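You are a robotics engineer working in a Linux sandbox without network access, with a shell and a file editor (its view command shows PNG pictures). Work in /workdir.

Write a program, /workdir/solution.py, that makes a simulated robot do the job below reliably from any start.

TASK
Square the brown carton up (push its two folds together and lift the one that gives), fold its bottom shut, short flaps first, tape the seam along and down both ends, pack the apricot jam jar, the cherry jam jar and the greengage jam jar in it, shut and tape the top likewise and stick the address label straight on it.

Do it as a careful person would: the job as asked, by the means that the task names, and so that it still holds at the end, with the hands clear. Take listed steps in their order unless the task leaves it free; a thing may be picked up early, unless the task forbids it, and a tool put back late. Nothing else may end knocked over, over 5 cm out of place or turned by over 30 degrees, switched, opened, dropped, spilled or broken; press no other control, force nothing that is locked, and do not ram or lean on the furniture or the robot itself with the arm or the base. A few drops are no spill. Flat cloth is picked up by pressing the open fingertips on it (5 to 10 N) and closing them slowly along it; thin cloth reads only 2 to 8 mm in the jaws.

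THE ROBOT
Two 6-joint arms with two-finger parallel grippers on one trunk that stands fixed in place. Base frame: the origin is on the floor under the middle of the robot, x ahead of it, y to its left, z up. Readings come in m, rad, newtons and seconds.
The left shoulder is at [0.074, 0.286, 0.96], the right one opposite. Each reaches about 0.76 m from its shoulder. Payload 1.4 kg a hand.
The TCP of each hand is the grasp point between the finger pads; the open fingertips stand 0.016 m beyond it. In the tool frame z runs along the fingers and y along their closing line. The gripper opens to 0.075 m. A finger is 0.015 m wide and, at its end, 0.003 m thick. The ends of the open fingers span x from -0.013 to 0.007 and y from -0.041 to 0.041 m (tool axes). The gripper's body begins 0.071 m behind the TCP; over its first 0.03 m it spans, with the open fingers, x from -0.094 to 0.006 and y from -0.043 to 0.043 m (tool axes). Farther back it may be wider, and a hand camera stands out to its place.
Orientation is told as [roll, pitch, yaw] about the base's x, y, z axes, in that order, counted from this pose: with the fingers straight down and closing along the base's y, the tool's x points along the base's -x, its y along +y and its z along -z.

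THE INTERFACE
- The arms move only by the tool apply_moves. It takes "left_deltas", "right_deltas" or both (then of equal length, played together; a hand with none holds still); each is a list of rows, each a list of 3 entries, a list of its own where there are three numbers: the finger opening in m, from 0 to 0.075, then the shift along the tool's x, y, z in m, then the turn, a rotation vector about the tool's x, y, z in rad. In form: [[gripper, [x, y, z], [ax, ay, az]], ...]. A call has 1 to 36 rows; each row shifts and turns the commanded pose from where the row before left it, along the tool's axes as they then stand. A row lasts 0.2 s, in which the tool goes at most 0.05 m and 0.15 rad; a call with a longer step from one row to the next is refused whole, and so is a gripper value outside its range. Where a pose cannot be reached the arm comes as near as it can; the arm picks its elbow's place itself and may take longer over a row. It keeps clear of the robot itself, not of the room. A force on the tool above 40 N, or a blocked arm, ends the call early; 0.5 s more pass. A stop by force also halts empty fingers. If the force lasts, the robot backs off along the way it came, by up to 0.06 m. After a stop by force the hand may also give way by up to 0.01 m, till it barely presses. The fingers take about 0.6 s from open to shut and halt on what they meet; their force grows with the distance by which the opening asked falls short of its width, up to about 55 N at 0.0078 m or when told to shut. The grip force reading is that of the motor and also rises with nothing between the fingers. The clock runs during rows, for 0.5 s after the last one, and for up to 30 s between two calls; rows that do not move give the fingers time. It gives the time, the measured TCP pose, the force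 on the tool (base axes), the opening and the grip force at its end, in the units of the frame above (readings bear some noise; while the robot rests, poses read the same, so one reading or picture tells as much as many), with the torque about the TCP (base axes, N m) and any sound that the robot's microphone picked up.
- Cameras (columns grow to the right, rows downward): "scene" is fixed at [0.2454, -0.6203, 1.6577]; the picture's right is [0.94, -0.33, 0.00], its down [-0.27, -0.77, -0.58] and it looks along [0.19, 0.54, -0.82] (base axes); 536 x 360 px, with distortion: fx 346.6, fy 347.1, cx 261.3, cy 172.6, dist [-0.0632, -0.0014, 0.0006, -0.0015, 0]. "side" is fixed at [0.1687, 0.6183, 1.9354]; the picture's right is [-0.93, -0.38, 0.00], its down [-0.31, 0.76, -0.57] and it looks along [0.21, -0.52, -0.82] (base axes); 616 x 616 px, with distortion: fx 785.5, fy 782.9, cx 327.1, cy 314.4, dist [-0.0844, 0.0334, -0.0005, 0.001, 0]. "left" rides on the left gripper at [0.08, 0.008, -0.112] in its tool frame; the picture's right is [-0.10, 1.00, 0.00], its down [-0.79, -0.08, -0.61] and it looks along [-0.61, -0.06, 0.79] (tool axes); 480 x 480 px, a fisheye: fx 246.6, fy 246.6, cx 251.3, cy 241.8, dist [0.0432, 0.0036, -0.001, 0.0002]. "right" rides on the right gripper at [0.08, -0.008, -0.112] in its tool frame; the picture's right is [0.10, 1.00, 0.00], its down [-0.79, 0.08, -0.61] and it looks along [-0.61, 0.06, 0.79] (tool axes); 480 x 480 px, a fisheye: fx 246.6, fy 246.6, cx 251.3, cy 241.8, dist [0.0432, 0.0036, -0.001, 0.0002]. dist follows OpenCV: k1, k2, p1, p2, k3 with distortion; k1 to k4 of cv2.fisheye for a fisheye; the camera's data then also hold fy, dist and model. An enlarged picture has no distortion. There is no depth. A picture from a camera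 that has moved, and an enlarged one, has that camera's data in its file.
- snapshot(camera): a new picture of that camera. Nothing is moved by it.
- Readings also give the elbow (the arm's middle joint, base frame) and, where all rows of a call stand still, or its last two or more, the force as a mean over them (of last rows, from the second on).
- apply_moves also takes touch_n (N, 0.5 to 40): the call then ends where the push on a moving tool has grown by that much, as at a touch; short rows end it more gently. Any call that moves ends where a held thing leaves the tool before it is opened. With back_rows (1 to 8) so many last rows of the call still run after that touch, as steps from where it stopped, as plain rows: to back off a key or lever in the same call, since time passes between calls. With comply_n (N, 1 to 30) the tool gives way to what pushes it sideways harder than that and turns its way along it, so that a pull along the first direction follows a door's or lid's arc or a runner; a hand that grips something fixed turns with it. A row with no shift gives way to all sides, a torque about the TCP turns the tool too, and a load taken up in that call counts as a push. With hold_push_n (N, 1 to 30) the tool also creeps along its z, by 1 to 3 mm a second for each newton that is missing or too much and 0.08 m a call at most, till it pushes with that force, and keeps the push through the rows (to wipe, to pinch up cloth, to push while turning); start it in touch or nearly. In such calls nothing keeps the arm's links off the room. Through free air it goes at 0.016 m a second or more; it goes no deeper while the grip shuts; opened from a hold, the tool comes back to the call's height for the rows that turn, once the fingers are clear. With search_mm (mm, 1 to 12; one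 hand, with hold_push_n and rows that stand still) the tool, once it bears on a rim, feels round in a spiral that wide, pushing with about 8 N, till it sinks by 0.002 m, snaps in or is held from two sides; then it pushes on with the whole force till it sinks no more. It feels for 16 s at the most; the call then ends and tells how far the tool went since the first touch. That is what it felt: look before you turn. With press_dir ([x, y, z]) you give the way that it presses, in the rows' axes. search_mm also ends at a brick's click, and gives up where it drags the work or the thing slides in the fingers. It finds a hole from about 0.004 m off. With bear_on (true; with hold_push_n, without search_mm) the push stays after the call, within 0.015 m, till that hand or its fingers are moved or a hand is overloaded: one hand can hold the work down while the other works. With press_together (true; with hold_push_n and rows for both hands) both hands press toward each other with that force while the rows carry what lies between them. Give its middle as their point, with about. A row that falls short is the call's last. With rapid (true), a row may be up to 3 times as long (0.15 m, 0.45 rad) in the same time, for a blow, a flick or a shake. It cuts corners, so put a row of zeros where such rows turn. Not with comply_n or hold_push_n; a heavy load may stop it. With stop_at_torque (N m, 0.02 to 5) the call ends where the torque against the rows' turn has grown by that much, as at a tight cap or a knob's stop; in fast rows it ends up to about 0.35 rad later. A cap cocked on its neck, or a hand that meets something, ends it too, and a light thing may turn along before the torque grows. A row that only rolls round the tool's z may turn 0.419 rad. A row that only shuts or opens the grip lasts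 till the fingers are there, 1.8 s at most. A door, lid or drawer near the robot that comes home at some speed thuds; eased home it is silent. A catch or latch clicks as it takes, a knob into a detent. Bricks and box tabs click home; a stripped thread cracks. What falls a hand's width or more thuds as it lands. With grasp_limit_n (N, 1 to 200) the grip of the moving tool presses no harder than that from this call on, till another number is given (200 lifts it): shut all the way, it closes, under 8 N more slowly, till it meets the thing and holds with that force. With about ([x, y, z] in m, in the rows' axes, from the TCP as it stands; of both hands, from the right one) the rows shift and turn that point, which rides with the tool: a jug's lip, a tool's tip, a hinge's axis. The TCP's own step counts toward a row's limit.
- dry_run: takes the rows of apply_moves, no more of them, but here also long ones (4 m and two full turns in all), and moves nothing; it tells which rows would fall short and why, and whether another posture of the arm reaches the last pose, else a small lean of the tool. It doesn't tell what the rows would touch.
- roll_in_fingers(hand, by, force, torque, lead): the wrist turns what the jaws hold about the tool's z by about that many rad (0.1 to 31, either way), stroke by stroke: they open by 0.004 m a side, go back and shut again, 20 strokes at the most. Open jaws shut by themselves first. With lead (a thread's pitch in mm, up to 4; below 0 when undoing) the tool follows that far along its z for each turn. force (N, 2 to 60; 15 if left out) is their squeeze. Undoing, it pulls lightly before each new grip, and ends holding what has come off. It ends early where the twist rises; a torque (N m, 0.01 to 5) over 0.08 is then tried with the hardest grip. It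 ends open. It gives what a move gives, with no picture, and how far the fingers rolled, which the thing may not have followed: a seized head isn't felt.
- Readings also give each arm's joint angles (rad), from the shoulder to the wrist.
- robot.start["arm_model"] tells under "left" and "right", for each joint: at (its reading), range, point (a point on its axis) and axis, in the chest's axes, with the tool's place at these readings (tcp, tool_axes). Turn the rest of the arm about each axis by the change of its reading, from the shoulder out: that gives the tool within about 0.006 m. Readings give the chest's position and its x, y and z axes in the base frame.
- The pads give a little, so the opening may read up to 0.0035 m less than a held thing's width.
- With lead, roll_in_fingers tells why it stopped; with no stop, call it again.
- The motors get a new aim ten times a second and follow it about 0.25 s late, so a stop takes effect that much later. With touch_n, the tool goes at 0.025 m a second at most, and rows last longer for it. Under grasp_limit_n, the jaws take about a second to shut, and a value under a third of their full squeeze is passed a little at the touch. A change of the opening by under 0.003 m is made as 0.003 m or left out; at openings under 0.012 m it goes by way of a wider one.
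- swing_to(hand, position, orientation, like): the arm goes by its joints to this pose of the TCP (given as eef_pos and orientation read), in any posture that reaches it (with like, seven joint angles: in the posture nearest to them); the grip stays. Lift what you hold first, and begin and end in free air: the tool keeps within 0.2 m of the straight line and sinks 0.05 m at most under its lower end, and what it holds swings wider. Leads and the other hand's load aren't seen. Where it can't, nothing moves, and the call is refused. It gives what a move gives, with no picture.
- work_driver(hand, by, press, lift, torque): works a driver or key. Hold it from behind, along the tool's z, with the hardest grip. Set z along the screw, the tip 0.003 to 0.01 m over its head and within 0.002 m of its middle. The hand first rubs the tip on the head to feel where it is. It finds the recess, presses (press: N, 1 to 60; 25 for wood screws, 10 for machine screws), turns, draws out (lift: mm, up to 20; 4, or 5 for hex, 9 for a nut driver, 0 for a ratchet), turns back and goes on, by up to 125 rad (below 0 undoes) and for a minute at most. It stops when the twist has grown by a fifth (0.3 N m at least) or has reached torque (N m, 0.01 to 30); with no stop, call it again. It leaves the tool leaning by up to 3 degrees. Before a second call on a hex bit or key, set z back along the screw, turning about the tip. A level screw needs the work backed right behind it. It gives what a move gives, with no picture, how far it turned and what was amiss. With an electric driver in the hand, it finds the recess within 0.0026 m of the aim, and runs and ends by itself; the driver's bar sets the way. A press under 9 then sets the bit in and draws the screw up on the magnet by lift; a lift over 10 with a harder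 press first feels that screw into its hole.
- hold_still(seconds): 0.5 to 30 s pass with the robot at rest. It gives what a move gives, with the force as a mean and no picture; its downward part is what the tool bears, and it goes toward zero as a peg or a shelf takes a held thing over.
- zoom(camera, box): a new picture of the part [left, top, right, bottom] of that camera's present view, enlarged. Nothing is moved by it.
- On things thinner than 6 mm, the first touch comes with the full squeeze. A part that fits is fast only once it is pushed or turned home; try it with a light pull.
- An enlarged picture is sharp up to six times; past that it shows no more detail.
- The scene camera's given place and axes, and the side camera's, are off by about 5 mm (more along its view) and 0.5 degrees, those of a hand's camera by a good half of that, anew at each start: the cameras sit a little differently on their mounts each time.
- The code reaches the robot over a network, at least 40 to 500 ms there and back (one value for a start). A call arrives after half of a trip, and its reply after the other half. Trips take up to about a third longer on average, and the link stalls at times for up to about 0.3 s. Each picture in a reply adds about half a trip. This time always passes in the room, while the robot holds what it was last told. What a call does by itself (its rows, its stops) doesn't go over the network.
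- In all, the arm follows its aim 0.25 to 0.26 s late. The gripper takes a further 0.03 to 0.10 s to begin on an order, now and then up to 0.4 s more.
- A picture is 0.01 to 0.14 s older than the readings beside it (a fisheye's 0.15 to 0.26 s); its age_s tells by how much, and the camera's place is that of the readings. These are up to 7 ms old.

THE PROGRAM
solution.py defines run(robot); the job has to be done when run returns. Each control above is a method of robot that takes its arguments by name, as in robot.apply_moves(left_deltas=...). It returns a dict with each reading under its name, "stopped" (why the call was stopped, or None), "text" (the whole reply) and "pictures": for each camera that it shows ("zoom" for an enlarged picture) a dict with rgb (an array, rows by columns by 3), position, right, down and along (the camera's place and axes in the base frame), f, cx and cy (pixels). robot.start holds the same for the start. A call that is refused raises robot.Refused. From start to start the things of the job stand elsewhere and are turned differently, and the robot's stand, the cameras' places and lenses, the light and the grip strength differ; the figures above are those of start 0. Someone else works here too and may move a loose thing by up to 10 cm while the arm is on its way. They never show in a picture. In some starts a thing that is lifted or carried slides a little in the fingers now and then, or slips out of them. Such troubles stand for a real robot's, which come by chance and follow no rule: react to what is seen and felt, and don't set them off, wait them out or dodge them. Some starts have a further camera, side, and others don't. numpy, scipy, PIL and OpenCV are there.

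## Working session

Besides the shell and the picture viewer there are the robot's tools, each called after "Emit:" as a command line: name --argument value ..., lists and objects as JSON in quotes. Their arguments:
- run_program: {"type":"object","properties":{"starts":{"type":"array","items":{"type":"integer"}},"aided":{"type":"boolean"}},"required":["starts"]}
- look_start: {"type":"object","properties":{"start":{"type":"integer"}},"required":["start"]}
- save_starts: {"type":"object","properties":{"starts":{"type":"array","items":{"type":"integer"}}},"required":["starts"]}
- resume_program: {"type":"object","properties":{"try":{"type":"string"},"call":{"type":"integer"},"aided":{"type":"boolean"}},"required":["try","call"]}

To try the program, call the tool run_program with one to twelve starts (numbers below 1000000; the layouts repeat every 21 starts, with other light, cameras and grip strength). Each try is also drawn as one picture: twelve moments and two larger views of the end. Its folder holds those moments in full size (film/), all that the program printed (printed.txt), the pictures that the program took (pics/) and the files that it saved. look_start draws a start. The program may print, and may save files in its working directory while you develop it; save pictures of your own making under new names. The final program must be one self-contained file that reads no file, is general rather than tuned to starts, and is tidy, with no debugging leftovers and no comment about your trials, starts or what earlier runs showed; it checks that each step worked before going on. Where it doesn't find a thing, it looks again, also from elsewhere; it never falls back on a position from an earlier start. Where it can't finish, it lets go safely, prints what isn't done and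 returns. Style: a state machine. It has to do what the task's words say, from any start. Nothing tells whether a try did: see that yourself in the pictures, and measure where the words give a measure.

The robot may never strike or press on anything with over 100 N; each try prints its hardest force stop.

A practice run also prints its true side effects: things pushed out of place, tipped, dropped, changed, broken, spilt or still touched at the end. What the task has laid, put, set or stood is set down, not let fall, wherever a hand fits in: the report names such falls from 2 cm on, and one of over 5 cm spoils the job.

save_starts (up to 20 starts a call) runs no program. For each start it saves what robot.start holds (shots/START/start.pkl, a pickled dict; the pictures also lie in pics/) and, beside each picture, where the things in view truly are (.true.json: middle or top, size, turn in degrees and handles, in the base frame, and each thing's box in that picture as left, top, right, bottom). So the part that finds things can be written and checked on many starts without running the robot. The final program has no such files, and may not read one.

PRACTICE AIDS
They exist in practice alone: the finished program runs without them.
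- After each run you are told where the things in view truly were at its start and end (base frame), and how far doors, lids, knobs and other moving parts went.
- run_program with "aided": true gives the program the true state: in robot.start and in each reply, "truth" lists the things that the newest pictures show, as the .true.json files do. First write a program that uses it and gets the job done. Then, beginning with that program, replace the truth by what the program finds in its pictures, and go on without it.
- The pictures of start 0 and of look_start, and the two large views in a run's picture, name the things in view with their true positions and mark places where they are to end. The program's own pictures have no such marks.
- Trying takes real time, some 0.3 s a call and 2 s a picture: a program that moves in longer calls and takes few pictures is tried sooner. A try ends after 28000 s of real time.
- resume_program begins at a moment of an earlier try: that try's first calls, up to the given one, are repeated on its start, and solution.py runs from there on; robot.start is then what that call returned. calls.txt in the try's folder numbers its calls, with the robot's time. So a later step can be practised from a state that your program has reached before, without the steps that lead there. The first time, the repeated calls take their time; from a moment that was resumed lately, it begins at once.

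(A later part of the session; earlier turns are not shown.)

Emit:
run_program --starts '[0,2,4,5,7,8,9,10,12,15,16,18]' --aided true

```text
start 0: the program ran to its end; ended at 860 s after 487 calls; force stops 1, the hardest at 40 N; side effects: none; picture: runs/094_start0/film.png
truly, at the start (base frame, m): brown carton middle [0.526, 0.044, 0.742], turned -85.0 degrees; apricot jam jar middle [0.411, -0.336, 0.782], turned -78.0 degrees; brown carton inside top [0.484, 0.04, 0.819], turned -85.0 degrees; cherry jam jar middle [0.433, -0.443, 0.782], turned -78.0 degrees; greengage jam jar middle [0.505, -0.372, 0.782], turned -78.0 degrees; address label middle [0.41, 0.26, 0.815], turned -100.0 degrees; brown carton left bottom flap middle [0.441, 0.066, 0.749], turned to 0.0 degrees (shut 90.0, open 0.0); brown carton front bottom flap middle [0.44, 0.036, 0.742], turned to 0.0 degrees (shut 90.0, open 0.0); label feeder middle [0.436, 0.255, 0.777], turned -100.0 degrees; jam board middle [0.461, -0.381, 0.746], turned -78.0 degrees; brown carton back bottom flap middle [0.454, -0.113, 0.751], turned to 0.0 degrees (shut 90.0, open 0.0); brown carton left wall middle [0.523, 0.074, 0.749], turned to 2.0 degrees (shut 90.0, open 0.0); brown carton right bottom flap middle [0.46, -0.143, 0.744], turned to -0.0 degrees (shut 90.0, open 0.0); brown carton back wall middle [0.54, -0.106, 0.751], turned to 178.0 degrees (shut 90.0, open 0.0); brown carton left top flap middle [0.605, 0.081, 0.749], turned to 0.0 degrees (shut 90.0, open 0.0); brown carton front top flap middle [0.612, 0.052, 0.742], turned to 0.0 degrees (shut 90.0, open 0.0)
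truly, at the end (base frame, m): brown carton middle [0.392, -0.067, 0.79], turned 149.0 degrees; address label middle [0.457, 0.018, 0.84], turned -121.0 degrees; jam board middle [0.461, -0.381, 0.746], turned -78.0 degrees; label feeder middle [0.436, 0.255, 0.777], turned -100.0 degrees
truly, parts that move: brown carton left bottom flap turns from 90 (shut) to 0 (open) degrees: 0 at the start, -0.3 to 100 on the way, 89.7 at the end; brown carton front bottom flap turns from 90 (shut) to 0 (open) degrees: 0 at the start, -1.4 to 90.1 on the way, 90 at the end; brown carton back bottom flap turns from 90 (shut) to 0 (open) degrees: 0 at the start, -8.5 to 90.3 on the way, 90 at the end; brown carton left wall turns from 90 (shut) to 0 (open) degrees: 2 at the start, 2 to 135 on the way, 88.9 at the end; brown carton right bottom flap turns from 90 (shut) to 0 (open) degrees: -0 at the start, -0.1 to 100.1 on the way, 89.7 at the end; brown carton back wall turns from 90 (shut) to 0 (open) degrees: 178 at the start, 45 to 178 on the way, 91.1 at the end; brown carton left top flap turns from 90 (shut) to 0 (open) degrees: 0 at the start, -2.3 to 99.7 on the way, 90 at the end; brown carton front top flap turns from 90 (shut) to 0 (open) degrees: 0 at the start, -9.4 to 90.3 on the way, 90.2 at the end
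END stick t=859.7 retries {} undone 0 []
wall 2073 s

start 2: the program ran to its end; ended at 1055 s after 650 calls; force stops 0; side effects: none; picture: runs/094_start2/film.png
truly, at the start (base frame, m): brown carton middle [0.51, 0.142, 0.742], turned -65.0 degrees; apricot jam jar middle [0.446, -0.224, 0.782], turned -88.0 degrees; brown carton inside top [0.471, 0.124, 0.818], turned -65.0 degrees; cherry jam jar middle [0.45, -0.333, 0.782], turned -88.0 degrees; greengage jam jar middle [0.533, -0.276, 0.782], turned -88.0 degrees; address label middle [0.426, 0.375, 0.815], turned -92.0 degrees; brown carton left bottom flap middle [0.422, 0.134, 0.748], turned to 0.0 degrees (shut 90.0, open 0.0); brown carton front bottom flap middle [0.431, 0.105, 0.742], turned to 0.0 degrees (shut 90.0, open 0.0); brown carton left wall middle [0.497, 0.169, 0.748], turned to 2.0 degrees (shut 90.0, open 0.0); brown carton back bottom flap middle [0.494, -0.031, 0.751], turned to 0.0 degrees (shut 90.0, open 0.0); label feeder middle [0.452, 0.374, 0.777], turned -92.0 degrees; brown carton right bottom flap middle [0.51, -0.056, 0.744], turned to -0.0 degrees (shut 90.0, open 0.0); brown carton left top flap middle [0.572, 0.204, 0.748], turned to 0.0 degrees (shut 90.0, open 0.0); brown carton back wall middle [0.573, 0.006, 0.751], turned to 178.0 degrees (shut 90.0, open 0.0); brown carton front top flap middle [0.588, 0.178, 0.742], turned to 0.0 degrees (shut 90.0, open 0.0); jam board middle [0.488, -0.277, 0.746], turned -88.0 degrees
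truly, at the end (base frame, m): brown carton middle [0.427, -0.067, 0.79], turned 149.0 degrees; apricot jam jar middle [0.52, -0.026, 0.777], turned 150.0 degrees; cherry jam jar middle [0.466, 0.001, 0.773], turned 147.0 degrees; address label middle [0.426, 0.375, 0.815], turned -92.0 degrees; label feeder middle [0.452, 0.374, 0.777], turned -92.0 degrees; jam board middle [0.488, -0.277, 0.746], turned -88.0 degrees
truly, parts that move: brown carton left bottom flap turns from 90 (shut) to 0 (open) degrees: 0 at the start, -0.3 to 102.3 on the way, 89.7 at the end; brown carton front bottom flap turns from 90 (shut) to 0 (open) degrees: 0 at the start, -2.6 to 90.3 on the way, 90 at the end; brown carton left wall turns from 90 (shut) to 0 (open) degrees: 2 at the start, 2 to 135 on the way, 88 at the end; brown carton back bottom flap turns from 90 (shut) to 0 (open) degrees: 0 at the start, -6.5 to 90.3 on the way, 90 at the end; brown carton right bottom flap turns from 90 (shut) to 0 (open) degrees: -0 at the start, -0.1 to 100.8 on the way, 89.7 at the end; brown carton left top flap turns from 90 (shut) to 0 (open) degrees: 0 at the start, -2.4 to 108.6 on the way, 85.5 at the end; brown carton back wall turns from 90 (shut) to 0 (open) degrees: 178 at the start, 45 to 178 on the way, 92 at the end; brown carton front top flap turns from 90 (shut) to 0 (open) degrees: 0 at the start, -16.5 to 60.1 on the way, 9.4 at the end
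TROUBLE aim_gun 639 could not tape the top
END aim_gun t=1054.6 retries {'pick up the tape gun for the bottom': 2, 'fold the long flaps of the top': 2, 'tape the top': 6} undone 3 ['fold the top shut', 'tape the top']
wall 2447 s

start 4: the program ran to its end; ended at 943 s after 571 calls; force stops 1, the hardest at 40 N; side effects: none; picture: runs/094_start4/film.png
truly, at the start (base frame, m): brown carton middle [0.5, 0.125, 0.742], turned -90.0 degrees; apricot jam jar middle [0.418, -0.24, 0.782], turned -80.0 degrees; brown carton inside top [0.458, 0.125, 0.818], turned -90.0 degrees; cherry jam jar middle [0.437, -0.348, 0.782], turned -80.0 degrees; greengage jam jar middle [0.511, -0.279, 0.782], turned -80.0 degrees; address label middle [0.424, 0.35, 0.815], turned -90.0 degrees; brown carton back bottom flap middle [0.414, -0.025, 0.751], turned to 0.0 degrees (shut 90.0, open 0.0); brown carton front bottom flap middle [0.414, 0.125, 0.742], turned to 0.0 degrees (shut 90.0, open 0.0); brown carton left bottom flap middle [0.418, 0.155, 0.748], turned to 0.0 degrees (shut 90.0, open 0.0); jam board middle [0.467, -0.287, 0.746], turned -80.0 degrees; brown carton back wall middle [0.5, -0.025, 0.751], turned to 178.0 degrees (shut 90.0, open 0.0); brown carton left wall middle [0.5, 0.155, 0.748], turned to 2.0 degrees (shut 90.0, open 0.0); brown carton back top flap middle [0.587, -0.025, 0.751], turned to 0.0 degrees (shut 90.0, open 0.0); label feeder middle [0.45, 0.35, 0.777], turned -90.0 degrees; brown carton left top flap middle [0.583, 0.155, 0.748], turned to 0.0 degrees (shut 90.0, open 0.0); brown carton front top flap middle [0.587, 0.125, 0.742], turned to 0.0 degrees (shut 90.0, open 0.0)
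truly, at the end (base frame, m): brown carton middle [0.442, -0.019, 0.79], turned 142.0 degrees; apricot jam jar middle [0.544, 0.0, 0.777], turned 152.0 degrees; cherry jam jar middle [0.492, 0.043, 0.773], turned 155.0 degrees; address label middle [0.424, 0.35, 0.815], turned -90.0 degrees; label feeder middle [0.45, 0.35, 0.777], turned -90.0 degrees; jam board middle [0.467, -0.287, 0.746], turned -80.0 degrees; brown carton right wall middle [0.402, 0.109, 0.79], turned to 87.7 degrees (shut 90.0, open 0.0); brown carton right top flap middle [0.433, 0.087, 0.835], turned to 88.7 degrees (shut 90.0, open 0.0)
truly, parts that move: brown carton back bottom flap turns from 90 (shut) to 0 (open) degrees: 0 at the start, -10.7 to 90.3 on the way, 90.1 at the end; brown carton front bottom flap turns from 90 (shut) to 0 (open) degrees: 0 at the start, -3.6 to 90.3 on the way, 90 at the end; brown carton left bottom flap turns from 90 (shut) to 0 (open) degrees: 0 at the start, -0.1 to 101.8 on the way, 89.7 at the end; brown carton back wall turns from 90 (shut) to 0 (open) degrees: 178 at the start, 45 to 178 on the way, 92.3 at the end; brown carton left wall turns from 90 (shut) to 0 (open) degrees: 2 at the start, 2 to 135 on the way, 87.7 at the end; brown carton back top flap turns from 90 (shut) to 0 (open) degrees: 0 at the start, -2.4 to 90.4 on the way, 52.8 at the end; brown carton left top flap turns from 90 (shut) to 0 (open) degrees: 0 at the start, -1.3 to 109.1 on the way, 86.8 at the end; brown carton front top flap turns from 90 (shut) to 0 (open) degrees: 0 at the start, -16.8 to 43.7 on the way, 10.6 at the end
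TROUBLE aim_gun 560 could not tape the top
END aim_gun t=942.6 retries {'tape the bottom': 2, 'fold the long flaps of the top': 2, 'tape the top': 6} undone 3 ['fold the top shut', 'tape the top']
wall 2380 s

start 5: the program ran to its end; ended at 928 s after 529 calls; force stops 1, the hardest at 40 N; side effects: none; picture: runs/094_start5/film.png
truly, at the start (base frame, m): apricot jam jar middle [0.476, -0.195, 0.782], turned -136.0 degrees; brown carton inside top [0.467, 0.19, 0.818], turned -82.0 degrees; cherry jam jar middle [0.397, -0.271, 0.782], turned -136.0 degrees; greengage jam jar middle [0.495, -0.295, 0.782], turned -136.0 degrees; address label middle [0.376, 0.398, 0.815], turned -95.0 degrees; label feeder middle [0.402, 0.396, 0.777], turned -95.0 degrees; brown carton right bottom flap middle [0.452, 0.006, 0.744], turned to -0.0 degrees (shut 90.0, open 0.0); brown carton back bottom flap middle [0.444, 0.036, 0.751], turned to 0.0 degrees (shut 90.0, open 0.0); jam board middle [0.464, -0.262, 0.746], turned -136.0 degrees; brown carton right wall middle [0.534, 0.018, 0.744], turned to 2.0 degrees (shut 90.0, open 0.0); brown carton back wall middle [0.53, 0.048, 0.751], turned to 178.0 degrees (shut 90.0, open 0.0); brown carton left bottom flap middle [0.423, 0.214, 0.748], turned to 0.0 degrees (shut 90.0, open 0.0); brown carton front bottom flap middle [0.423, 0.184, 0.742], turned to 0.0 degrees (shut 90.0, open 0.0); brown carton right top flap middle [0.616, 0.03, 0.744], turned to -0.0 degrees (shut 90.0, open 0.0); brown carton back top flap middle [0.615, 0.06, 0.751], turned to 0.0 degrees (shut 90.0, open 0.0); brown carton left wall middle [0.504, 0.226, 0.748], turned to 2.0 degrees (shut 90.0, open 0.0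)
truly, at the end (base frame, m): brown carton middle [0.331, -0.029, 0.79], turned 118.0 degrees; apricot jam jar middle [0.442, -0.048, 0.777], turned 70.0 degrees; cherry jam jar middle [0.409, 0.009, 0.773], turned 66.0 degrees; greengage jam jar middle [0.381, 0.074, 0.777], turned -105.0 degrees; address label middle [0.376, 0.398, 0.815], turned -95.0 degrees; label feeder middle [0.402, 0.396, 0.777], turned -95.0 degrees; jam board middle [0.464, -0.262, 0.746], turned -136.0 degrees; brown carton right wall middle [0.348, 0.102, 0.79], turned to 89.3 degrees (shut 90.0, open 0.0); brown carton right top flap middle [0.366, 0.069, 0.838], turned to 84.2 degrees (shut 90.0, open 0.0)
truly, parts that move: brown carton right bottom flap turns from 90 (shut) to 0 (open) degrees: -0 at the start, -0.3 to 100 on the way, 89.7 at the end; brown carton back bottom flap turns from 90 (shut) to 0 (open) degrees: 0 at the start, -8.6 to 90.3 on the way, 89.9 at the end; brown carton right wall turns from 90 (shut) to 0 (open) degrees: 2 at the start, 2 to 135 on the way, 89.3 at the end; brown carton back wall turns from 90 (shut) to 0 (open) degrees: 178 at the start, 45 to 178 on the way, 90.7 at the end; brown carton left bottom flap turns from 90 (shut) to 0 (open) degrees: 0 at the start, -0.4 to 102.1 on the way, 89.7 at the end; brown carton front bottom flap turns from 90 (shut) to 0 (open) degrees: 0 at the start, -2.3 to 90.3 on the way, 89.9 at the end; brown carton right top flap turns from 90 (shut) to 0 (open) degrees: -0 at the start, -0.1 to 111.3 on the way, 84.2 at the end; brown carton back top flap turns from 90 (shut) to 0 (open) degrees: 0 at the start, -1.3 to 67 on the way, 23.2 at the end
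TROUBLE aim_gun 518 could not tape the top
END aim_gun t=928.0 retries {'pick up the tape gun for the bottom': 2, 'tape the top': 6} undone 3 ['fold the top shut', 'tape the top']
wall 2105 s

start 7: the program ran to its end; ended at 981 s after 573 calls; force stops 0; side effects: none; picture: runs/094_start7/film.png
truly, at the start (base frame, m): brown carton middle [0.407, 0.108, 0.742], turned -77.0 degrees; apricot jam jar middle [0.352, -0.3, 0.782], turned -87.0 degrees; brown carton inside top [0.366, 0.098, 0.818], turned -77.0 degrees; cherry jam jar middle [0.359, -0.41, 0.782], turned -87.0 degrees; greengage jam jar middle [0.44, -0.35, 0.782], turned -87.0 degrees; address label middle [0.359, 0.315, 0.815], turned -83.0 degrees; brown carton left bottom flap middle [0.32, 0.119, 0.748], turned to 0.0 degrees (shut 90.0, open 0.0); brown carton front bottom flap middle [0.323, 0.088, 0.742], turned to 0.0 degrees (shut 90.0, open 0.0); brown carton back bottom flap middle [0.357, -0.058, 0.751], turned to 0.0 degrees (shut 90.0, open 0.0); brown carton left wall middle [0.401, 0.137, 0.748], turned to 2.0 degrees (shut 90.0, open 0.0); brown carton right bottom flap middle [0.368, -0.086, 0.744], turned to -0.0 degrees (shut 90.0, open 0.0); jam board middle [0.395, -0.353, 0.746], turned -87.0 degrees; brown carton back wall middle [0.442, -0.038, 0.751], turned to 178.0 degrees (shut 90.0, open 0.0); brown carton right wall middle [0.448, -0.067, 0.744], turned to 2.0 degrees (shut 90.0, open 0.0); brown carton left top flap middle [0.481, 0.156, 0.748], turned to 0.0 degrees (shut 90.0, open 0.0); brown carton front top flap middle [0.491, 0.128, 0.742], turned to 0.0 degrees (shut 90.0, open 0.0)
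truly, at the end (base frame, m): brown carton middle [0.423, -0.067, 0.79], turned 148.0 degrees; address label middle [0.359, 0.315, 0.815], turned -83.0 degrees; jam board middle [0.395, -0.353, 0.746], turned -87.0 degrees; label feeder middle [0.385, 0.318, 0.777], turned -83.0 degrees
truly, parts that move: brown carton left bottom flap turns from 90 (shut) to 0 (open) degrees: 0 at the start, 0 to 100.4 on the way, 89.7 at the end; brown carton front bottom flap turns from 90 (shut) to 0 (open) degrees: 0 at the start, -2.1 to 90.3 on the way, 89.9 at the end; brown carton back bottom flap turns from 90 (shut) to 0 (open) degrees: 0 at the start, -9.4 to 90.3 on the way, 90 at the end; brown carton left wall turns from 90 (shut) to 0 (open) degrees: 2 at the start, 2 to 135 on the way, 87.5 at the end; brown carton right bottom flap turns from 90 (shut) to 0 (open) degrees: -0 at the start, -0.1 to 113.3 on the way, 89.7 at the end; brown carton back wall turns from 90 (shut) to 0 (open) degrees: 178 at the start, 45 to 178 on the way, 92.5 at the end; brown carton right wall turns from 90 (shut) to 0 (open) degrees: 2 at the start, 2 to 135 on the way, 87.5 at the end; brown carton left top flap turns from 90 (shut) to 0 (open) degrees: 0 at the start, -2.4 to 98.5 on the way, 90 at the end
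TROUBLE aim_gun 562 could not tape the top
END aim_gun t=980.7 retries {'tape the top': 6} undone 2 ['tape the top', 'stick the label on straight']
wall 2455 s

start 8: the program crashed; ended at 1165 s after 656 calls; force stops 0; side effects: none; picture: runs/094_start8/film.png
truly, at the start (base frame, m): brown carton middle [0.455, 0.186, 0.742], turned -99.0 degrees; apricot jam jar middle [0.41, -0.33, 0.782], turned 95.0 degrees; brown carton inside top [0.414, 0.193, 0.818], turned -99.0 degrees; cherry jam jar middle [0.4, -0.221, 0.782], turned 95.0 degrees; greengage jam jar middle [0.32, -0.283, 0.782], turned 95.0 degrees; address label middle [0.402, 0.434, 0.815], turned -117.0 degrees; brown carton right bottom flap middle [0.347, 0.021, 0.744], turned to -0.0 degrees (shut 90.0, open 0.0); jam board middle [0.365, -0.279, 0.746], turned 95.0 degrees; brown carton back bottom flap middle [0.348, 0.051, 0.751], turned to 0.0 degrees (shut 90.0, open 0.0); brown carton back wall middle [0.433, 0.038, 0.751], turned to 178.0 degrees (shut 90.0, open 0.0); brown carton front bottom flap middle [0.37, 0.199, 0.742], turned to 0.0 degrees (shut 90.0, open 0.0); brown carton left bottom flap middle [0.378, 0.228, 0.748], turned to 0.0 degrees (shut 90.0, open 0.0); brown carton left wall middle [0.46, 0.216, 0.748], turned to 2.0 degrees (shut 90.0, open 0.0); brown carton back top flap middle [0.518, 0.025, 0.751], turned to 0.0 degrees (shut 90.0, open 0.0); brown carton left top flap middle [0.541, 0.204, 0.748], turned to 0.0 degrees (shut 90.0, open 0.0); brown carton front top flap middle [0.541, 0.173, 0.742], turned to 0.0 degrees (shut 90.0, open 0.0)
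truly, at the end (base frame, m): brown carton middle [0.401, -0.017, 0.79], turned 150.0 degrees; address label middle [0.402, 0.434, 0.815], turned -117.0 degrees; label feeder middle [0.425, 0.423, 0.777], turned -117.0 degrees; jam board middle [0.365, -0.279, 0.746], turned 95.0 degrees; brown carton right wall middle [0.344, 0.104, 0.79], turned to 87.4 degrees (shut 90.0, open 0.0); brown carton right top flap middle [0.378, 0.087, 0.834], turned to 90.0 degrees (shut 90.0, open 0.0)
truly, parts that move: brown carton right bottom flap turns from 90 (shut) to 0 (open) degrees: -0 at the start, -0.2 to 101.5 on the way, 89.7 at the end; brown carton back bottom flap turns from 90 (shut) to 0 (open) degrees: 0 at the start, -12 to 90.3 on the way, 90 at the end; brown carton back wall turns from 90 (shut) to 0 (open) degrees: 178 at the start, 45 to 178 on the way, 92.6 at the end; brown carton front bottom flap turns from 90 (shut) to 0 (open) degrees: 0 at the start, -2.1 to 90.3 on the way, 90 at the end; brown carton left bottom flap turns from 90 (shut) to 0 (open) degrees: 0 at the start, -0.3 to 100.7 on the way, 89.7 at the end; brown carton left wall turns from 90 (shut) to 0 (open) degrees: 2 at the start, 2 to 135 on the way, 87.4 at the end; brown carton back top flap turns from 90 (shut) to 0 (open) degrees: 0 at the start, -0.9 to 90.4 on the way, 90.2 at the end; brown carton left top flap turns from 90 (shut) to 0 (open) degrees: 0 at the start, -1.4 to 108.1 on the way, 90 at the end
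TROUBLE aim_gun 645 could not tape the top
WATCHDOG
  File "<frozen runpy>", line 203, in _run_module_as_main
  File "<frozen runpy>", line 88, in _run_code
  File "solution.py", line 1911, in run
    _run(robot)
  File "solution.py", line 1889, in run
    print('TROUBLE', b.state, b.n, e); b.look(*b.fixed); b.let_go(); break
  File "solution.py", line 1702, in let_go
    self.park(*HANDS)
  File "solution.py", line 885, in park
    self.move(speed=.3, **aims)
  File "solution.py", line 1753, in move
    why = Job.move(self, *a, **k)
  File "solution.py", line 256, in move
    stopped, reached = self.play(ways, speed, rest, options or {})
  File "solution.py", line 297, in play
    reply = self.call('apply_moves', **rows, **options)
  File "solution.py", line 1743, in call
    r = Job.call(self, name, **args); self.n += 1; self.last = r
  File "solution.py", line 242, in call
    reply = getattr(self.robot, name)(**args)
    nap()
  File "solution.py", line 1899, in bark
    print('WATCHDOG', flush=True); traceback.print_stack(); raise SystemExit(1)
wall 2700 s

start 9: the program ran to its end; ended at 480 s after 277 calls; force stops 0; side effects: none; picture: runs/094_start9/film.png
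truly, at the start (base frame, m): brown carton middle [0.491, 0.081, 0.742], turned -99.0 degrees; apricot jam jar middle [0.447, -0.436, 0.782], turned 40.0 degrees; brown carton inside top [0.449, 0.087, 0.818], turned -99.0 degrees; cherry jam jar middle [0.531, -0.365, 0.782], turned 40.0 degrees; greengage jam jar middle [0.434, -0.336, 0.782], turned 40.0 degrees; address label middle [0.438, 0.297, 0.815], turned -93.0 degrees; label feeder middle [0.464, 0.296, 0.777], turned -93.0 degrees; jam board middle [0.463, -0.37, 0.746], turned 40.0 degrees; brown carton left bottom flap middle [0.414, 0.123, 0.748], turned to 0.0 degrees (shut 90.0, open 0.0); brown carton front bottom flap middle [0.405, 0.094, 0.742], turned to 0.0 degrees (shut 90.0, open 0.0); brown carton left wall middle [0.495, 0.111, 0.748], turned to 2.0 degrees (shut 90.0, open 0.0)
truly, at the end (base frame, m): brown carton middle [0.412, -0.058, 0.848], turned 63.0 degrees; apricot jam jar middle [0.447, -0.436, 0.782], turned 40.0 degrees; brown carton inside top [0.485, -0.009, 0.852], turned 63.0 degrees; cherry jam jar middle [0.531, -0.365, 0.782], turned 40.0 degrees; greengage jam jar middle [0.434, -0.336, 0.782], turned 40.0 degrees; address label middle [0.438, 0.297, 0.815], turned -93.0 degrees; label feeder middle [0.464, 0.296, 0.777], turned -93.0 degrees; brown carton back top flap middle [0.405, 0.118, 0.849], turned to 1.0 degrees (shut 90.0, open 0.0); jam board middle [0.463, -0.37, 0.746], turned 40.0 degrees; brown carton back wall middle [0.482, 0.079, 0.849], turned to 92.6 degrees (shut 90.0, open 0.0); brown carton right top flap middle [0.376, 0.053, 0.743], turned to 1.2 degrees (shut 90.0, open 0.0); brown carton left top flap middle [0.372, 0.044, 0.956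], turned to -0.9 degrees (shut 90.0, open 0.0); brown carton right wall middle [0.449, 0.015, 0.742], turned to 87.4 degrees (shut 90.0, open 0.0); breakfast tray middle [0.67, 0.33, 0.52], turned 0.0 degrees
truly, parts that move: brown carton left bottom flap turns from 90 (shut) to 0 (open) degrees: 0 at the start, -0.1 to 102.7 on the way, 89.9 at the end; brown carton front bottom flap turns from 90 (shut) to 0 (open) degrees: 0 at the start, -1.8 to 90.3 on the way, 90.1 at the end; brown carton left wall turns from 90 (shut) to 0 (open) degrees: 2 at the start, 2 to 135 on the way, 87.4 at the end; brown carton right bottom flap turns from 90 (shut) to 0 (open) degrees: -0 at the start, -0 to 102.9 on the way, 89.9 at the end; brown carton back bottom flap turns from 90 (shut) to 0 (open) degrees: 0 at the start, -11 to 90.3 on the way, 90.2 at the end; brown carton right wall turns from 90 (shut) to 0 (open) degrees: 2 at the start, 2 to 88.9 on the way, 87.4 at the end; brown carton back wall turns from 90 (shut) to 0 (open) degrees: 178 at the start, 45 to 178 on the way, 92.6 at the end; brown carton left top flap turns from 90 (shut) to 0 (open) degrees: 0 at the start, -1.5 to 0.4 on the way, -0.9 at the end
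TROUBLE turn_over 272 could not set the carton on its bottom
END turn_over t=480.1 retries {'set the carton on its bottom': 5} undone 6 ['pack the apricot jam jar', 'pack the cherry jam jar']
wall 1113 s

start 10: the program ran to its end; ended at 400 s after 216 calls; force stops 0; side effects: none; picture: runs/094_start10/film.png
truly, at the start (base frame, m): apricot jam jar middle [0.452, -0.256, 0.782], turned -80.0 degrees; brown carton inside top [0.492, 0.153, 0.818], turned -97.0 degrees; cherry jam jar middle [0.471, -0.364, 0.782], turned -80.0 degrees; greengage jam jar middle [0.545, -0.295, 0.782], turned -80.0 degrees; address label middle [0.469, 0.368, 0.815], turned -121.0 degrees; label feeder middle [0.492, 0.355, 0.777], turned -121.0 degrees; jam board middle [0.501, -0.303, 0.746], turned -80.0 degrees; brown carton left bottom flap middle [0.455, 0.188, 0.748], turned to 0.0 degrees (shut 90.0, open 0.0); brown carton front bottom flap middle [0.448, 0.158, 0.742], turned to 0.0 degrees (shut 90.0, open 0.0)
truly, at the end (base frame, m): brown carton middle [0.438, -0.066, 0.864], turned -15.0 degrees; apricot jam jar middle [0.452, -0.256, 0.782], turned -80.0 degrees; brown carton inside top [0.457, 0.008, 0.906], turned -15.0 degrees; cherry jam jar middle [0.471, -0.364, 0.782], turned -80.0 degrees; greengage jam jar middle [0.545, -0.295, 0.782], turned -80.0 degrees; address label middle [0.469, 0.368, 0.815], turned -121.0 degrees; label feeder middle [0.492, 0.355, 0.777], turned -121.0 degrees; jam board middle [0.501, -0.303, 0.746], turned -80.0 degrees
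truly, parts that move: brown carton left bottom flap turns from 90 (shut) to 0 (open) degrees: 0 at the start, -1.1 to 96.9 on the way, 88.4 at the end; brown carton front bottom flap turns from 90 (shut) to 0 (open) degrees: 0 at the start, -2.7 to 70.8 on the way, 38.1 at the end; brown carton left wall turns from 90 (shut) to 0 (open) degrees: 2 at the start, 2 to 132.4 on the way, 87.5 at the end; brown carton right bottom flap turns from 90 (shut) to 0 (open) degrees: -0 at the start, -0.2 to 109 on the way, 88.7 at the end; brown carton back bottom flap turns from 90 (shut) to 0 (open) degrees: 0 at the start, -10.2 to 90.3 on the way, 53 at the end; brown carton right wall turns from 90 (shut) to 0 (open) degrees: 2 at the start, 2 to 87.5 on the way, 87.5 at the end; brown carton back wall turns from 90 (shut) to 0 (open) degrees: 178 at the start, 47.6 to 178 on the way, 92.5 at the end; brown carton left top flap turns from 90 (shut) to 0 (open) degrees: 0 at the start, -2.3 to 0.4 on the way, -1.1 at the end
TROUBLE fetch_gun 211 could not pick up the tape gun for the bottom
END fetch_gun t=400.3 retries {'open the flat carton': 3, 'pick up the tape gun for the bottom': 5} undone 8 ['fold the bottom shut', 'tape the bottom']
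wall 898 s

start 12: the program ran to its end; ended at 828 s after 500 calls; force stops 0; side effects: none; picture: runs/094_start12/film.png
truly, at the start (base frame, m): apricot jam jar middle [0.46, -0.424, 0.782], turned 51.0 degrees; brown carton inside top [0.419, 0.096, 0.818], turned -92.0 degrees; cherry jam jar middle [0.53, -0.339, 0.782], turned 51.0 degrees; greengage jam jar middle [0.429, -0.328, 0.782], turned 51.0 degrees; address label middle [0.385, 0.296, 0.815], turned -104.0 degrees; brown carton back bottom flap middle [0.368, -0.051, 0.751], turned to 0.0 degrees (shut 90.0, open 0.0); brown carton right wall middle [0.453, -0.085, 0.744], turned to 2.0 degrees (shut 90.0, open 0.0); label feeder middle [0.411, 0.29, 0.777], turned -104.0 degrees; brown carton back wall middle [0.455, -0.055, 0.751], turned to 178.0 degrees (shut 90.0, open 0.0); brown carton right top flap middle [0.536, -0.088, 0.744], turned to -0.0 degrees (shut 90.0, open 0.0); jam board middle [0.464, -0.356, 0.746], turned 51.0 degrees; brown carton back top flap middle [0.541, -0.058, 0.751], turned to 0.0 degrees (shut 90.0, open 0.0); brown carton front bottom flap middle [0.374, 0.098, 0.742], turned to 0.0 degrees (shut 90.0, open 0.0); brown carton left bottom flap middle [0.379, 0.128, 0.748], turned to 0.0 degrees (shut 90.0, open 0.0); brown carton left wall middle [0.462, 0.125, 0.748], turned to 2.0 degrees (shut 90.0, open 0.0); brown carton front top flap middle [0.547, 0.091, 0.742], turned to 0.0 degrees (shut 90.0, open 0.0)
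truly, at the end (base frame, m): brown carton middle [0.407, -0.067, 0.79], turned 149.0 degrees; address label middle [0.47, 0.024, 0.84], turned -121.0 degrees; label feeder middle [0.411, 0.289, 0.777], turned -103.0 degrees; jam board middle [0.464, -0.356, 0.746], turned 51.0 degrees
truly, parts that move: brown carton back bottom flap turns from 90 (shut) to 0 (open) degrees: 0 at the start, -11.7 to 90.3 on the way, 90 at the end; brown carton right wall turns from 90 (shut) to 0 (open) degrees: 2 at the start, 2 to 135 on the way, 88.4 at the end; brown carton back wall turns from 90 (shut) to 0 (open) degrees: 178 at the start, 45 to 178 on the way, 91.6 at the end; brown carton right top flap turns from 90 (shut) to 0 (open) degrees: -0 at the start, -0 to 97.1 on the way, 90 at the end; brown carton back top flap turns from 90 (shut) to 0 (open) degrees: 0 at the start, -1.4 to 90.3 on the way, 90.3 at the end; brown carton front bottom flap turns from 90 (shut) to 0 (open) degrees: 0 at the start, -1.8 to 90.3 on the way, 90 at the end; brown carton left bottom flap turns from 90 (shut) to 0 (open) degrees: 0 at the start, -0.7 to 99.1 on the way, 89.7 at the end; brown carton left wall turns from 90 (shut) to 0 (open) degrees: 2 at the start, 2 to 135 on the way, 88.4 at the end
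END stick t=827.5 retries {} undone 0 []
wall 2038 s

start 15: the program ran to its end; ended at 954 s after 488 calls; force stops 0; side effects: none; picture: runs/094_start15/film.png
truly, at the start (base frame, m): brown carton middle [0.494, 0.157, 0.742], turned -94.0 degrees; apricot jam jar middle [0.346, -0.248, 0.782], turned -87.0 degrees; brown carton inside top [0.452, 0.159, 0.819], turned -94.0 degrees; cherry jam jar middle [0.351, -0.358, 0.782], turned -87.0 degrees; greengage jam jar middle [0.433, -0.299, 0.782], turned -87.0 degrees; address label middle [0.325, 0.376, 0.815], turned -91.0 degrees; label feeder middle [0.351, 0.375, 0.777], turned -91.0 degrees; brown carton back bottom flap middle [0.398, 0.013, 0.751], turned to 0.0 degrees (shut 90.0, open 0.0); jam board middle [0.388, -0.301, 0.746], turned -87.0 degrees; brown carton back wall middle [0.484, 0.007, 0.751], turned to 178.0 degrees (shut 90.0, open 0.0); brown carton left bottom flap middle [0.414, 0.193, 0.748], turned to 0.0 degrees (shut 90.0, open 0.0); brown carton back top flap middle [0.57, 0.001, 0.751], turned to 0.4 degrees (shut 90.0, open 0.0); brown carton front bottom flap middle [0.408, 0.163, 0.742], turned to 0.0 degrees (shut 90.0, open 0.0); red tape gun middle [0.62, -0.244, 0.769], turned -90.0 degrees; brown carton left wall middle [0.497, 0.187, 0.748], turned to 2.0 degrees (shut 90.0, open 0.0)
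truly, at the end (base frame, m): brown carton middle [0.406, -0.04, 0.79], turned 147.0 degrees; address label middle [0.48, 0.061, 0.84], turned -119.0 degrees; label feeder middle [0.351, 0.375, 0.777], turned -91.0 degrees; jam board middle [0.388, -0.301, 0.746], turned -87.0 degrees
truly, parts that move: brown carton back bottom flap turns from 90 (shut) to 0 (open) degrees: 0 at the start, -10.2 to 90.3 on the way, 90 at the end; brown carton back wall turns from 90 (shut) to 0 (open) degrees: 178 at the start, 45 to 178 on the way, 91.8 at the end; brown carton left bottom flap turns from 90 (shut) to 0 (open) degrees: 0 at the start, -1.3 to 103.6 on the way, 89.7 at the end; brown carton back top flap turns from 90 (shut) to 0 (open) degrees: 0.4 at the start, -1.5 to 90.4 on the way, 90.3 at the end; brown carton front bottom flap turns from 90 (shut) to 0 (open) degrees: 0 at the start, -2.7 to 90.3 on the way, 90 at the end; brown carton left wall turns from 90 (shut) to 0 (open) degrees: 2 at the start, 2 to 135 on the way, 88.2 at the end; brown carton left top flap turns from 90 (shut) to 0 (open) degrees: 0 at the start, -2.3 to 102.7 on the way, 90 at the end; brown carton front top flap turns from 90 (shut) to 0 (open) degrees: 0 at the start, -36.3 to 90.3 on the way, 90 at the end
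END stick t=953.8 retries {} undone 0 []
wall 2042 s

start 16: the program ran to its end; ended at 1009 s after 587 calls; force stops 0; side effects: none; picture: runs/094_start16/film.png
truly, at the start (base frame, m): brown carton middle [0.461, 0.055, 0.742], turned -97.0 degrees; apricot jam jar middle [0.486, -0.424, 0.782], turned 99.0 degrees; brown carton inside top [0.419, 0.061, 0.818], turned -97.0 degrees; cherry jam jar middle [0.469, -0.315, 0.782], turned 99.0 degrees; greengage jam jar middle [0.394, -0.383, 0.782], turned 99.0 degrees; address label middle [0.42, 0.284, 0.815], turned -73.0 degrees; label feeder middle [0.445, 0.291, 0.777], turned -73.0 degrees; jam board middle [0.438, -0.376, 0.746], turned 99.0 degrees; brown carton left bottom flap middle [0.383, 0.096, 0.748], turned to 0.0 degrees (shut 90.0, open 0.0); brown carton front bottom flap middle [0.376, 0.067, 0.742], turned to 0.0 degrees (shut 90.0, open 0.0); brown carton left wall middle [0.465, 0.085, 0.748], turned to 2.0 degrees (shut 90.0, open 0.0)
truly, at the end (base frame, m): brown carton middle [0.282, -0.01, 0.79], turned 119.0 degrees; apricot jam jar middle [0.38, -0.026, 0.777], turned -52.0 degrees; address label middle [0.42, 0.284, 0.815], turned -73.0 degrees; jam board middle [0.438, -0.376, 0.746], turned 99.0 degrees; brown carton right top flap middle [0.313, 0.093, 0.856], turned to 56.0 degrees (shut 90.0, open 0.0); label feeder middle [0.445, 0.291, 0.777], turned -73.0 degrees; brown carton right wall middle [0.298, 0.121, 0.79], turned to 89.9 degrees (shut 90.0, open 0.0); brown carton back top flap middle [0.414, 0.063, 0.876], turned to 4.6 degrees (shut 90.0, open 0.0); red tape gun middle [0.667, -0.288, 0.769], turned -82.0 degrees
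truly, parts that move: brown carton left bottom flap turns from 90 (shut) to 0 (open) degrees: 0 at the start, -0.7 to 97.1 on the way, 89.7 at the end; brown carton front bottom flap turns from 90 (shut) to 0 (open) degrees: 0 at the start, -1.5 to 89.9 on the way, 89.9 at the end; brown carton left wall turns from 90 (shut) to 0 (open) degrees: 2 at the start, 2 to 135 on the way, 89.9 at the end; brown carton right bottom flap turns from 90 (shut) to 0 (open) degrees: -0 at the start, -0 to 103.6 on the way, 89.7 at the end; brown carton back bottom flap turns from 90 (shut) to 0 (open) degrees: 0 at the start, -11.3 to 90.3 on the way, 89.9 at the end; brown carton right wall turns from 90 (shut) to 0 (open) degrees: 2 at the start, 2 to 89.9 on the way, 89.9 at the end; brown carton back wall turns from 90 (shut) to 0 (open) degrees: 178 at the start, 45 to 178 on the way, 90.1 at the end; brown carton back top flap turns from 90 (shut) to 0 (open) degrees: 0 at the start, -8.7 to 68.6 on the way, 4.6 at the end
TROUBLE aim_gun 576 could not tape the top
END aim_gun t=1009.2 retries {'fold the long flaps of the top': 4, 'tape the top': 6} undone 3 ['fold the top shut', 'tape the top']
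wall 2300 s

start 18: the program ran to its end; ended at 405 s after 246 calls; force stops 0; side effects: none; picture: runs/094_start18/film.png
truly, at the start (base frame, m): apricot jam jar middle [0.405, -0.324, 0.782], turned -91.0 degrees; brown carton inside top [0.424, 0.03, 0.818], turned -85.0 degrees; cherry jam jar middle [0.403, -0.434, 0.782], turned -91.0 degrees; greengage jam jar middle [0.489, -0.381, 0.782], turned -91.0 degrees; address label middle [0.397, 0.244, 0.815], turned -66.0 degrees; brown carton left bottom flap middle [0.382, 0.057, 0.748], turned to 0.0 degrees (shut 90.0, open 0.0); brown carton right bottom flap middle [0.399, -0.153, 0.744], turned to -0.0 degrees (shut 90.0, open 0.0); brown carton front bottom flap middle [0.38, 0.027, 0.742], turned to 0.0 degrees (shut 90.0, open 0.0); brown carton back bottom flap middle [0.392, -0.123, 0.751], turned to 0.0 degrees (shut 90.0, open 0.0); brown carton right wall middle [0.481, -0.146, 0.744], turned to 2.0 degrees (shut 90.0, open 0.0); brown carton left wall middle [0.464, 0.063, 0.748], turned to 2.0 degrees (shut 90.0, open 0.0); brown carton back wall middle [0.479, -0.116, 0.751], turned to 178.0 degrees (shut 90.0, open 0.0); jam board middle [0.444, -0.38, 0.746], turned -91.0 degrees; label feeder middle [0.421, 0.255, 0.777], turned -66.0 degrees; brown carton right top flap middle [0.563, -0.139, 0.744], turned to -0.0 degrees (shut 90.0, open 0.0); brown carton back top flap middle [0.565, -0.109, 0.751], turned to 0.0 degrees (shut 90.0, open 0.0)
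truly, at the end (base frame, m): brown carton middle [0.478, -0.034, 0.864], turned 13.0 degrees; apricot jam jar middle [0.405, -0.324, 0.782], turned -91.0 degrees; cherry jam jar middle [0.403, -0.434, 0.782], turned -91.0 degrees; greengage jam jar middle [0.489, -0.381, 0.782], turned -91.0 degrees; address label middle [0.397, 0.244, 0.815], turned -66.0 degrees; label feeder middle [0.421, 0.255, 0.777], turned -66.0 degrees; jam board middle [0.444, -0.38, 0.746], turned -91.0 degrees; brown carton back bottom flap middle [0.445, 0.115, 0.95], turned to 1.4 degrees (shut 90.0, open 0.0); brown carton back wall middle [0.445, 0.116, 0.864], turned to 90.5 degrees (shut 90.0, open 0.0)
truly, parts that move: brown carton left bottom flap turns from 90 (shut) to 0 (open) degrees: 0 at the start, -0.4 to 120.7 on the way, 70.2 at the end; brown carton right bottom flap turns from 90 (shut) to 0 (open) degrees: -0 at the start, -0.2 to 50.8 on the way, 18.9 at the end; brown carton front bottom flap turns from 90 (shut) to 0 (open) degrees: 0 at the start, -5.3 to 0 on the way, -1.2 at the end; brown carton back bottom flap turns from 90 (shut) to 0 (open) degrees: 0 at the start, -8.6 to 3.6 on the way, 1.4 at the end; brown carton right wall turns from 90 (shut) to 0 (open) degrees: 2 at the start, 2 to 135 on the way, 89.5 at the end; brown carton left wall turns from 90 (shut) to 0 (open) degrees: 2 at the start, 2 to 135 on the way, 89.5 at the end; brown carton back wall turns from 90 (shut) to 0 (open) degrees: 178 at the start, 45 to 178 on the way, 90.5 at the end; brown carton right top flap turns from 90 (shut) to 0 (open) degrees: -0 at the start, -0 to 1.4 on the way, 1 at the end
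TROUBLE fold_short 241 could not fold the short flaps of the bottom
END fold_short t=404.6 retries {'fold the short flaps of the bottom': 6} undone 8 ['fold the bottom shut', 'tape the bottom']
wall 932 s
```

```bash
cd /workdir; ls dev; wc -l dev/*.py; cat dev/mk.sh; cat /tmp/f.sh; ls runs/094_start2 | head -80
```

```text
ba0.py
ba1.py
ba2.py
ba3.py
bot0.py
col.py
dbg.py
dog.py
e1.py
e2.py
e_door.py
e_gun.py
e_long.py
e_over.py
e_pinhook.py
e_short.py
e_stand.py
e_tape.py
e_wedge.py
ev.py
job0.py
job1.py
job2.py
job3.py
kin.py
main.py
mk.sh
mock.py
mockall.sh
mont.py
motion.py
off.py
old
reg.py
see0.py
see1.py
see2.py
see3.py
shapes.py
top.py
    43 dev/ba0.py
    75 dev/ba1.py
     9 dev/ba2.py
    19 dev/ba3.py
    89 dev/bot0.py
    25 dev/col.py
   178 dev/dbg.py
    21 dev/dog.py
    19 dev/e1.py
    62 dev/e2.py
    29 dev/e_door.py
    19 dev/e_gun.py
    19 dev/e_long.py
    19 dev/e_over.py
    27 dev/e_pinhook.py
    18 dev/e_short.py
    36 dev/e_stand.py
    51 dev/e_tape.py
    26 dev/e_wedge.py
    18 dev/ev.py
   111 dev/job0.py
   201 dev/job1.py
   352 dev/job2.py
   197 dev/job3.py
   135 dev/kin.py
     4 dev/main.py
    77 dev/mock.py
    11 dev/mont.py
   199 dev/motion.py
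    17 dev/off.py
    47 dev/reg.py
    82 dev/see0.py
   106 dev/see1.py
   177 dev/see2.py
    74 dev/see3.py
    76 dev/shapes.py
     1 dev/top.py
  2669 total
#!/bin/bash
# usage: [RES=run/state_N.pkl] [FROM=state] [UNTIL=state] [DOG=s] ./mk.sh [extra files after dbg.py]
cd /workdir/dev; (cat kin.py motion.py shapes.py main.py $(ls see*.py 2>/dev/null) job?.py dbg.py "$@"; if [ -n "$RES" ]; then echo "STATE = '$(base64 -w0 /workdir/runs/$RES)'"; fi; [ -n "$FROM" ] && echo "FROM = '$FROM'"; [ -n "$UNTIL" ] && echo "UNTIL = '$UNTIL'"; sed "s/DOGTIME/${DOG:-600}/g" dog.py) > /workdir/solution.py; python3 -m py_compile /workdir/solution.py && echo ok; date
# usage: f.sh run start fromstate tostate
awk -v a="^== $3" -v b="^== $4" '$0~a{p=1} $0~b{p=0} p' /workdir/runs/$1_start$2/log.txt | sed -E 's/deg \[[^]]*\]//; s/ +/ /g; s/\[ /[/g; s/\. / /g; s/\.\]/]/g; s/; the commanded pose is now the measured one//; s/ btf=[-0-9]+ bw=[-0-9]+//; s/ [0-9.]+s$//; s/approached as far as the arm can//; s/\(the readings are from after the stop\)//' | cut -c1-175
calls.txt
film
film.png
log.txt
pics
printed.txt
q002_survey_scene.jpg
q002_survey_scene.pkl
q003_survey_side.jpg
q003_survey_side.pkl
q005_survey_left.jpg
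q005_survey_left.pkl
q006_survey_right.jpg
q006_survey_right.pkl
q008_survey_left.jpg
q008_survey_left.pkl
q009_survey_right.jpg
q009_survey_right.pkl
q011_survey_left.jpg
q011_survey_left.pkl
q012_survey_right.jpg
q012_survey_right.pkl
q014_survey_left.jpg
q014_survey_left.pkl
q015_survey_right.jpg
q015_survey_right.pkl
q017_survey_left.jpg
q017_survey_left.pkl
q018_survey_right.jpg
q018_survey_right.pkl
q021_pry_right.jpg
q021_pry_right.pkl
q022_pry_left.jpg
q022_pry_left.pkl
q023_pry_scene.jpg
q023_pry_scene.pkl
q024_pry_side.jpg
q024_pry_side.pkl
q028_pry_right.jpg
q028_pry_right.pkl
q029_pry_left.jpg
q029_pry_left.pkl
q054_stand_left.jpg
q054_stand_left.pkl
q055_stand_right.jpg
q055_stand_right.pkl
q056_stand_scene.jpg
q056_stand_scene.pkl
q057_stand_side.jpg
q057_stand_side.pkl
q074_crease_right.jpg
q074_crease_right.pkl
q075_crease_scene.jpg
q075_crease_scene.pkl
q076_crease_side.jpg
q076_crease_side.pkl
q089_crease_right.jpg
q089_crease_right.pkl
q090_crease_scene.jpg
q090_crease_scene.pkl
q091_crease_side.jpg
q091_crease_side.pkl
q103_fold_left_left.jpg
q103_fold_left_left.pkl
q104_fold_left_scene.jpg
q104_fold_left_scene.pkl
q105_fold_left_side.jpg
q105_fold_left_side.pkl
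q119_fold_right_left.jpg
q119_fold_right_left.pkl
q120_fold_right_scene.jpg
q120_fold_right_scene.pkl
q121_fold_right_side.jpg
q121_fold_right_side.pkl
q136_fetch_gun_right.jpg
q136_fetch_gun_right.pkl
q146_fetch_gun_right.jpg
q146_fetch_gun_right.pkl
q150_fetch_gun_right.jpg
q150_fetch_gun_right.pkl
```

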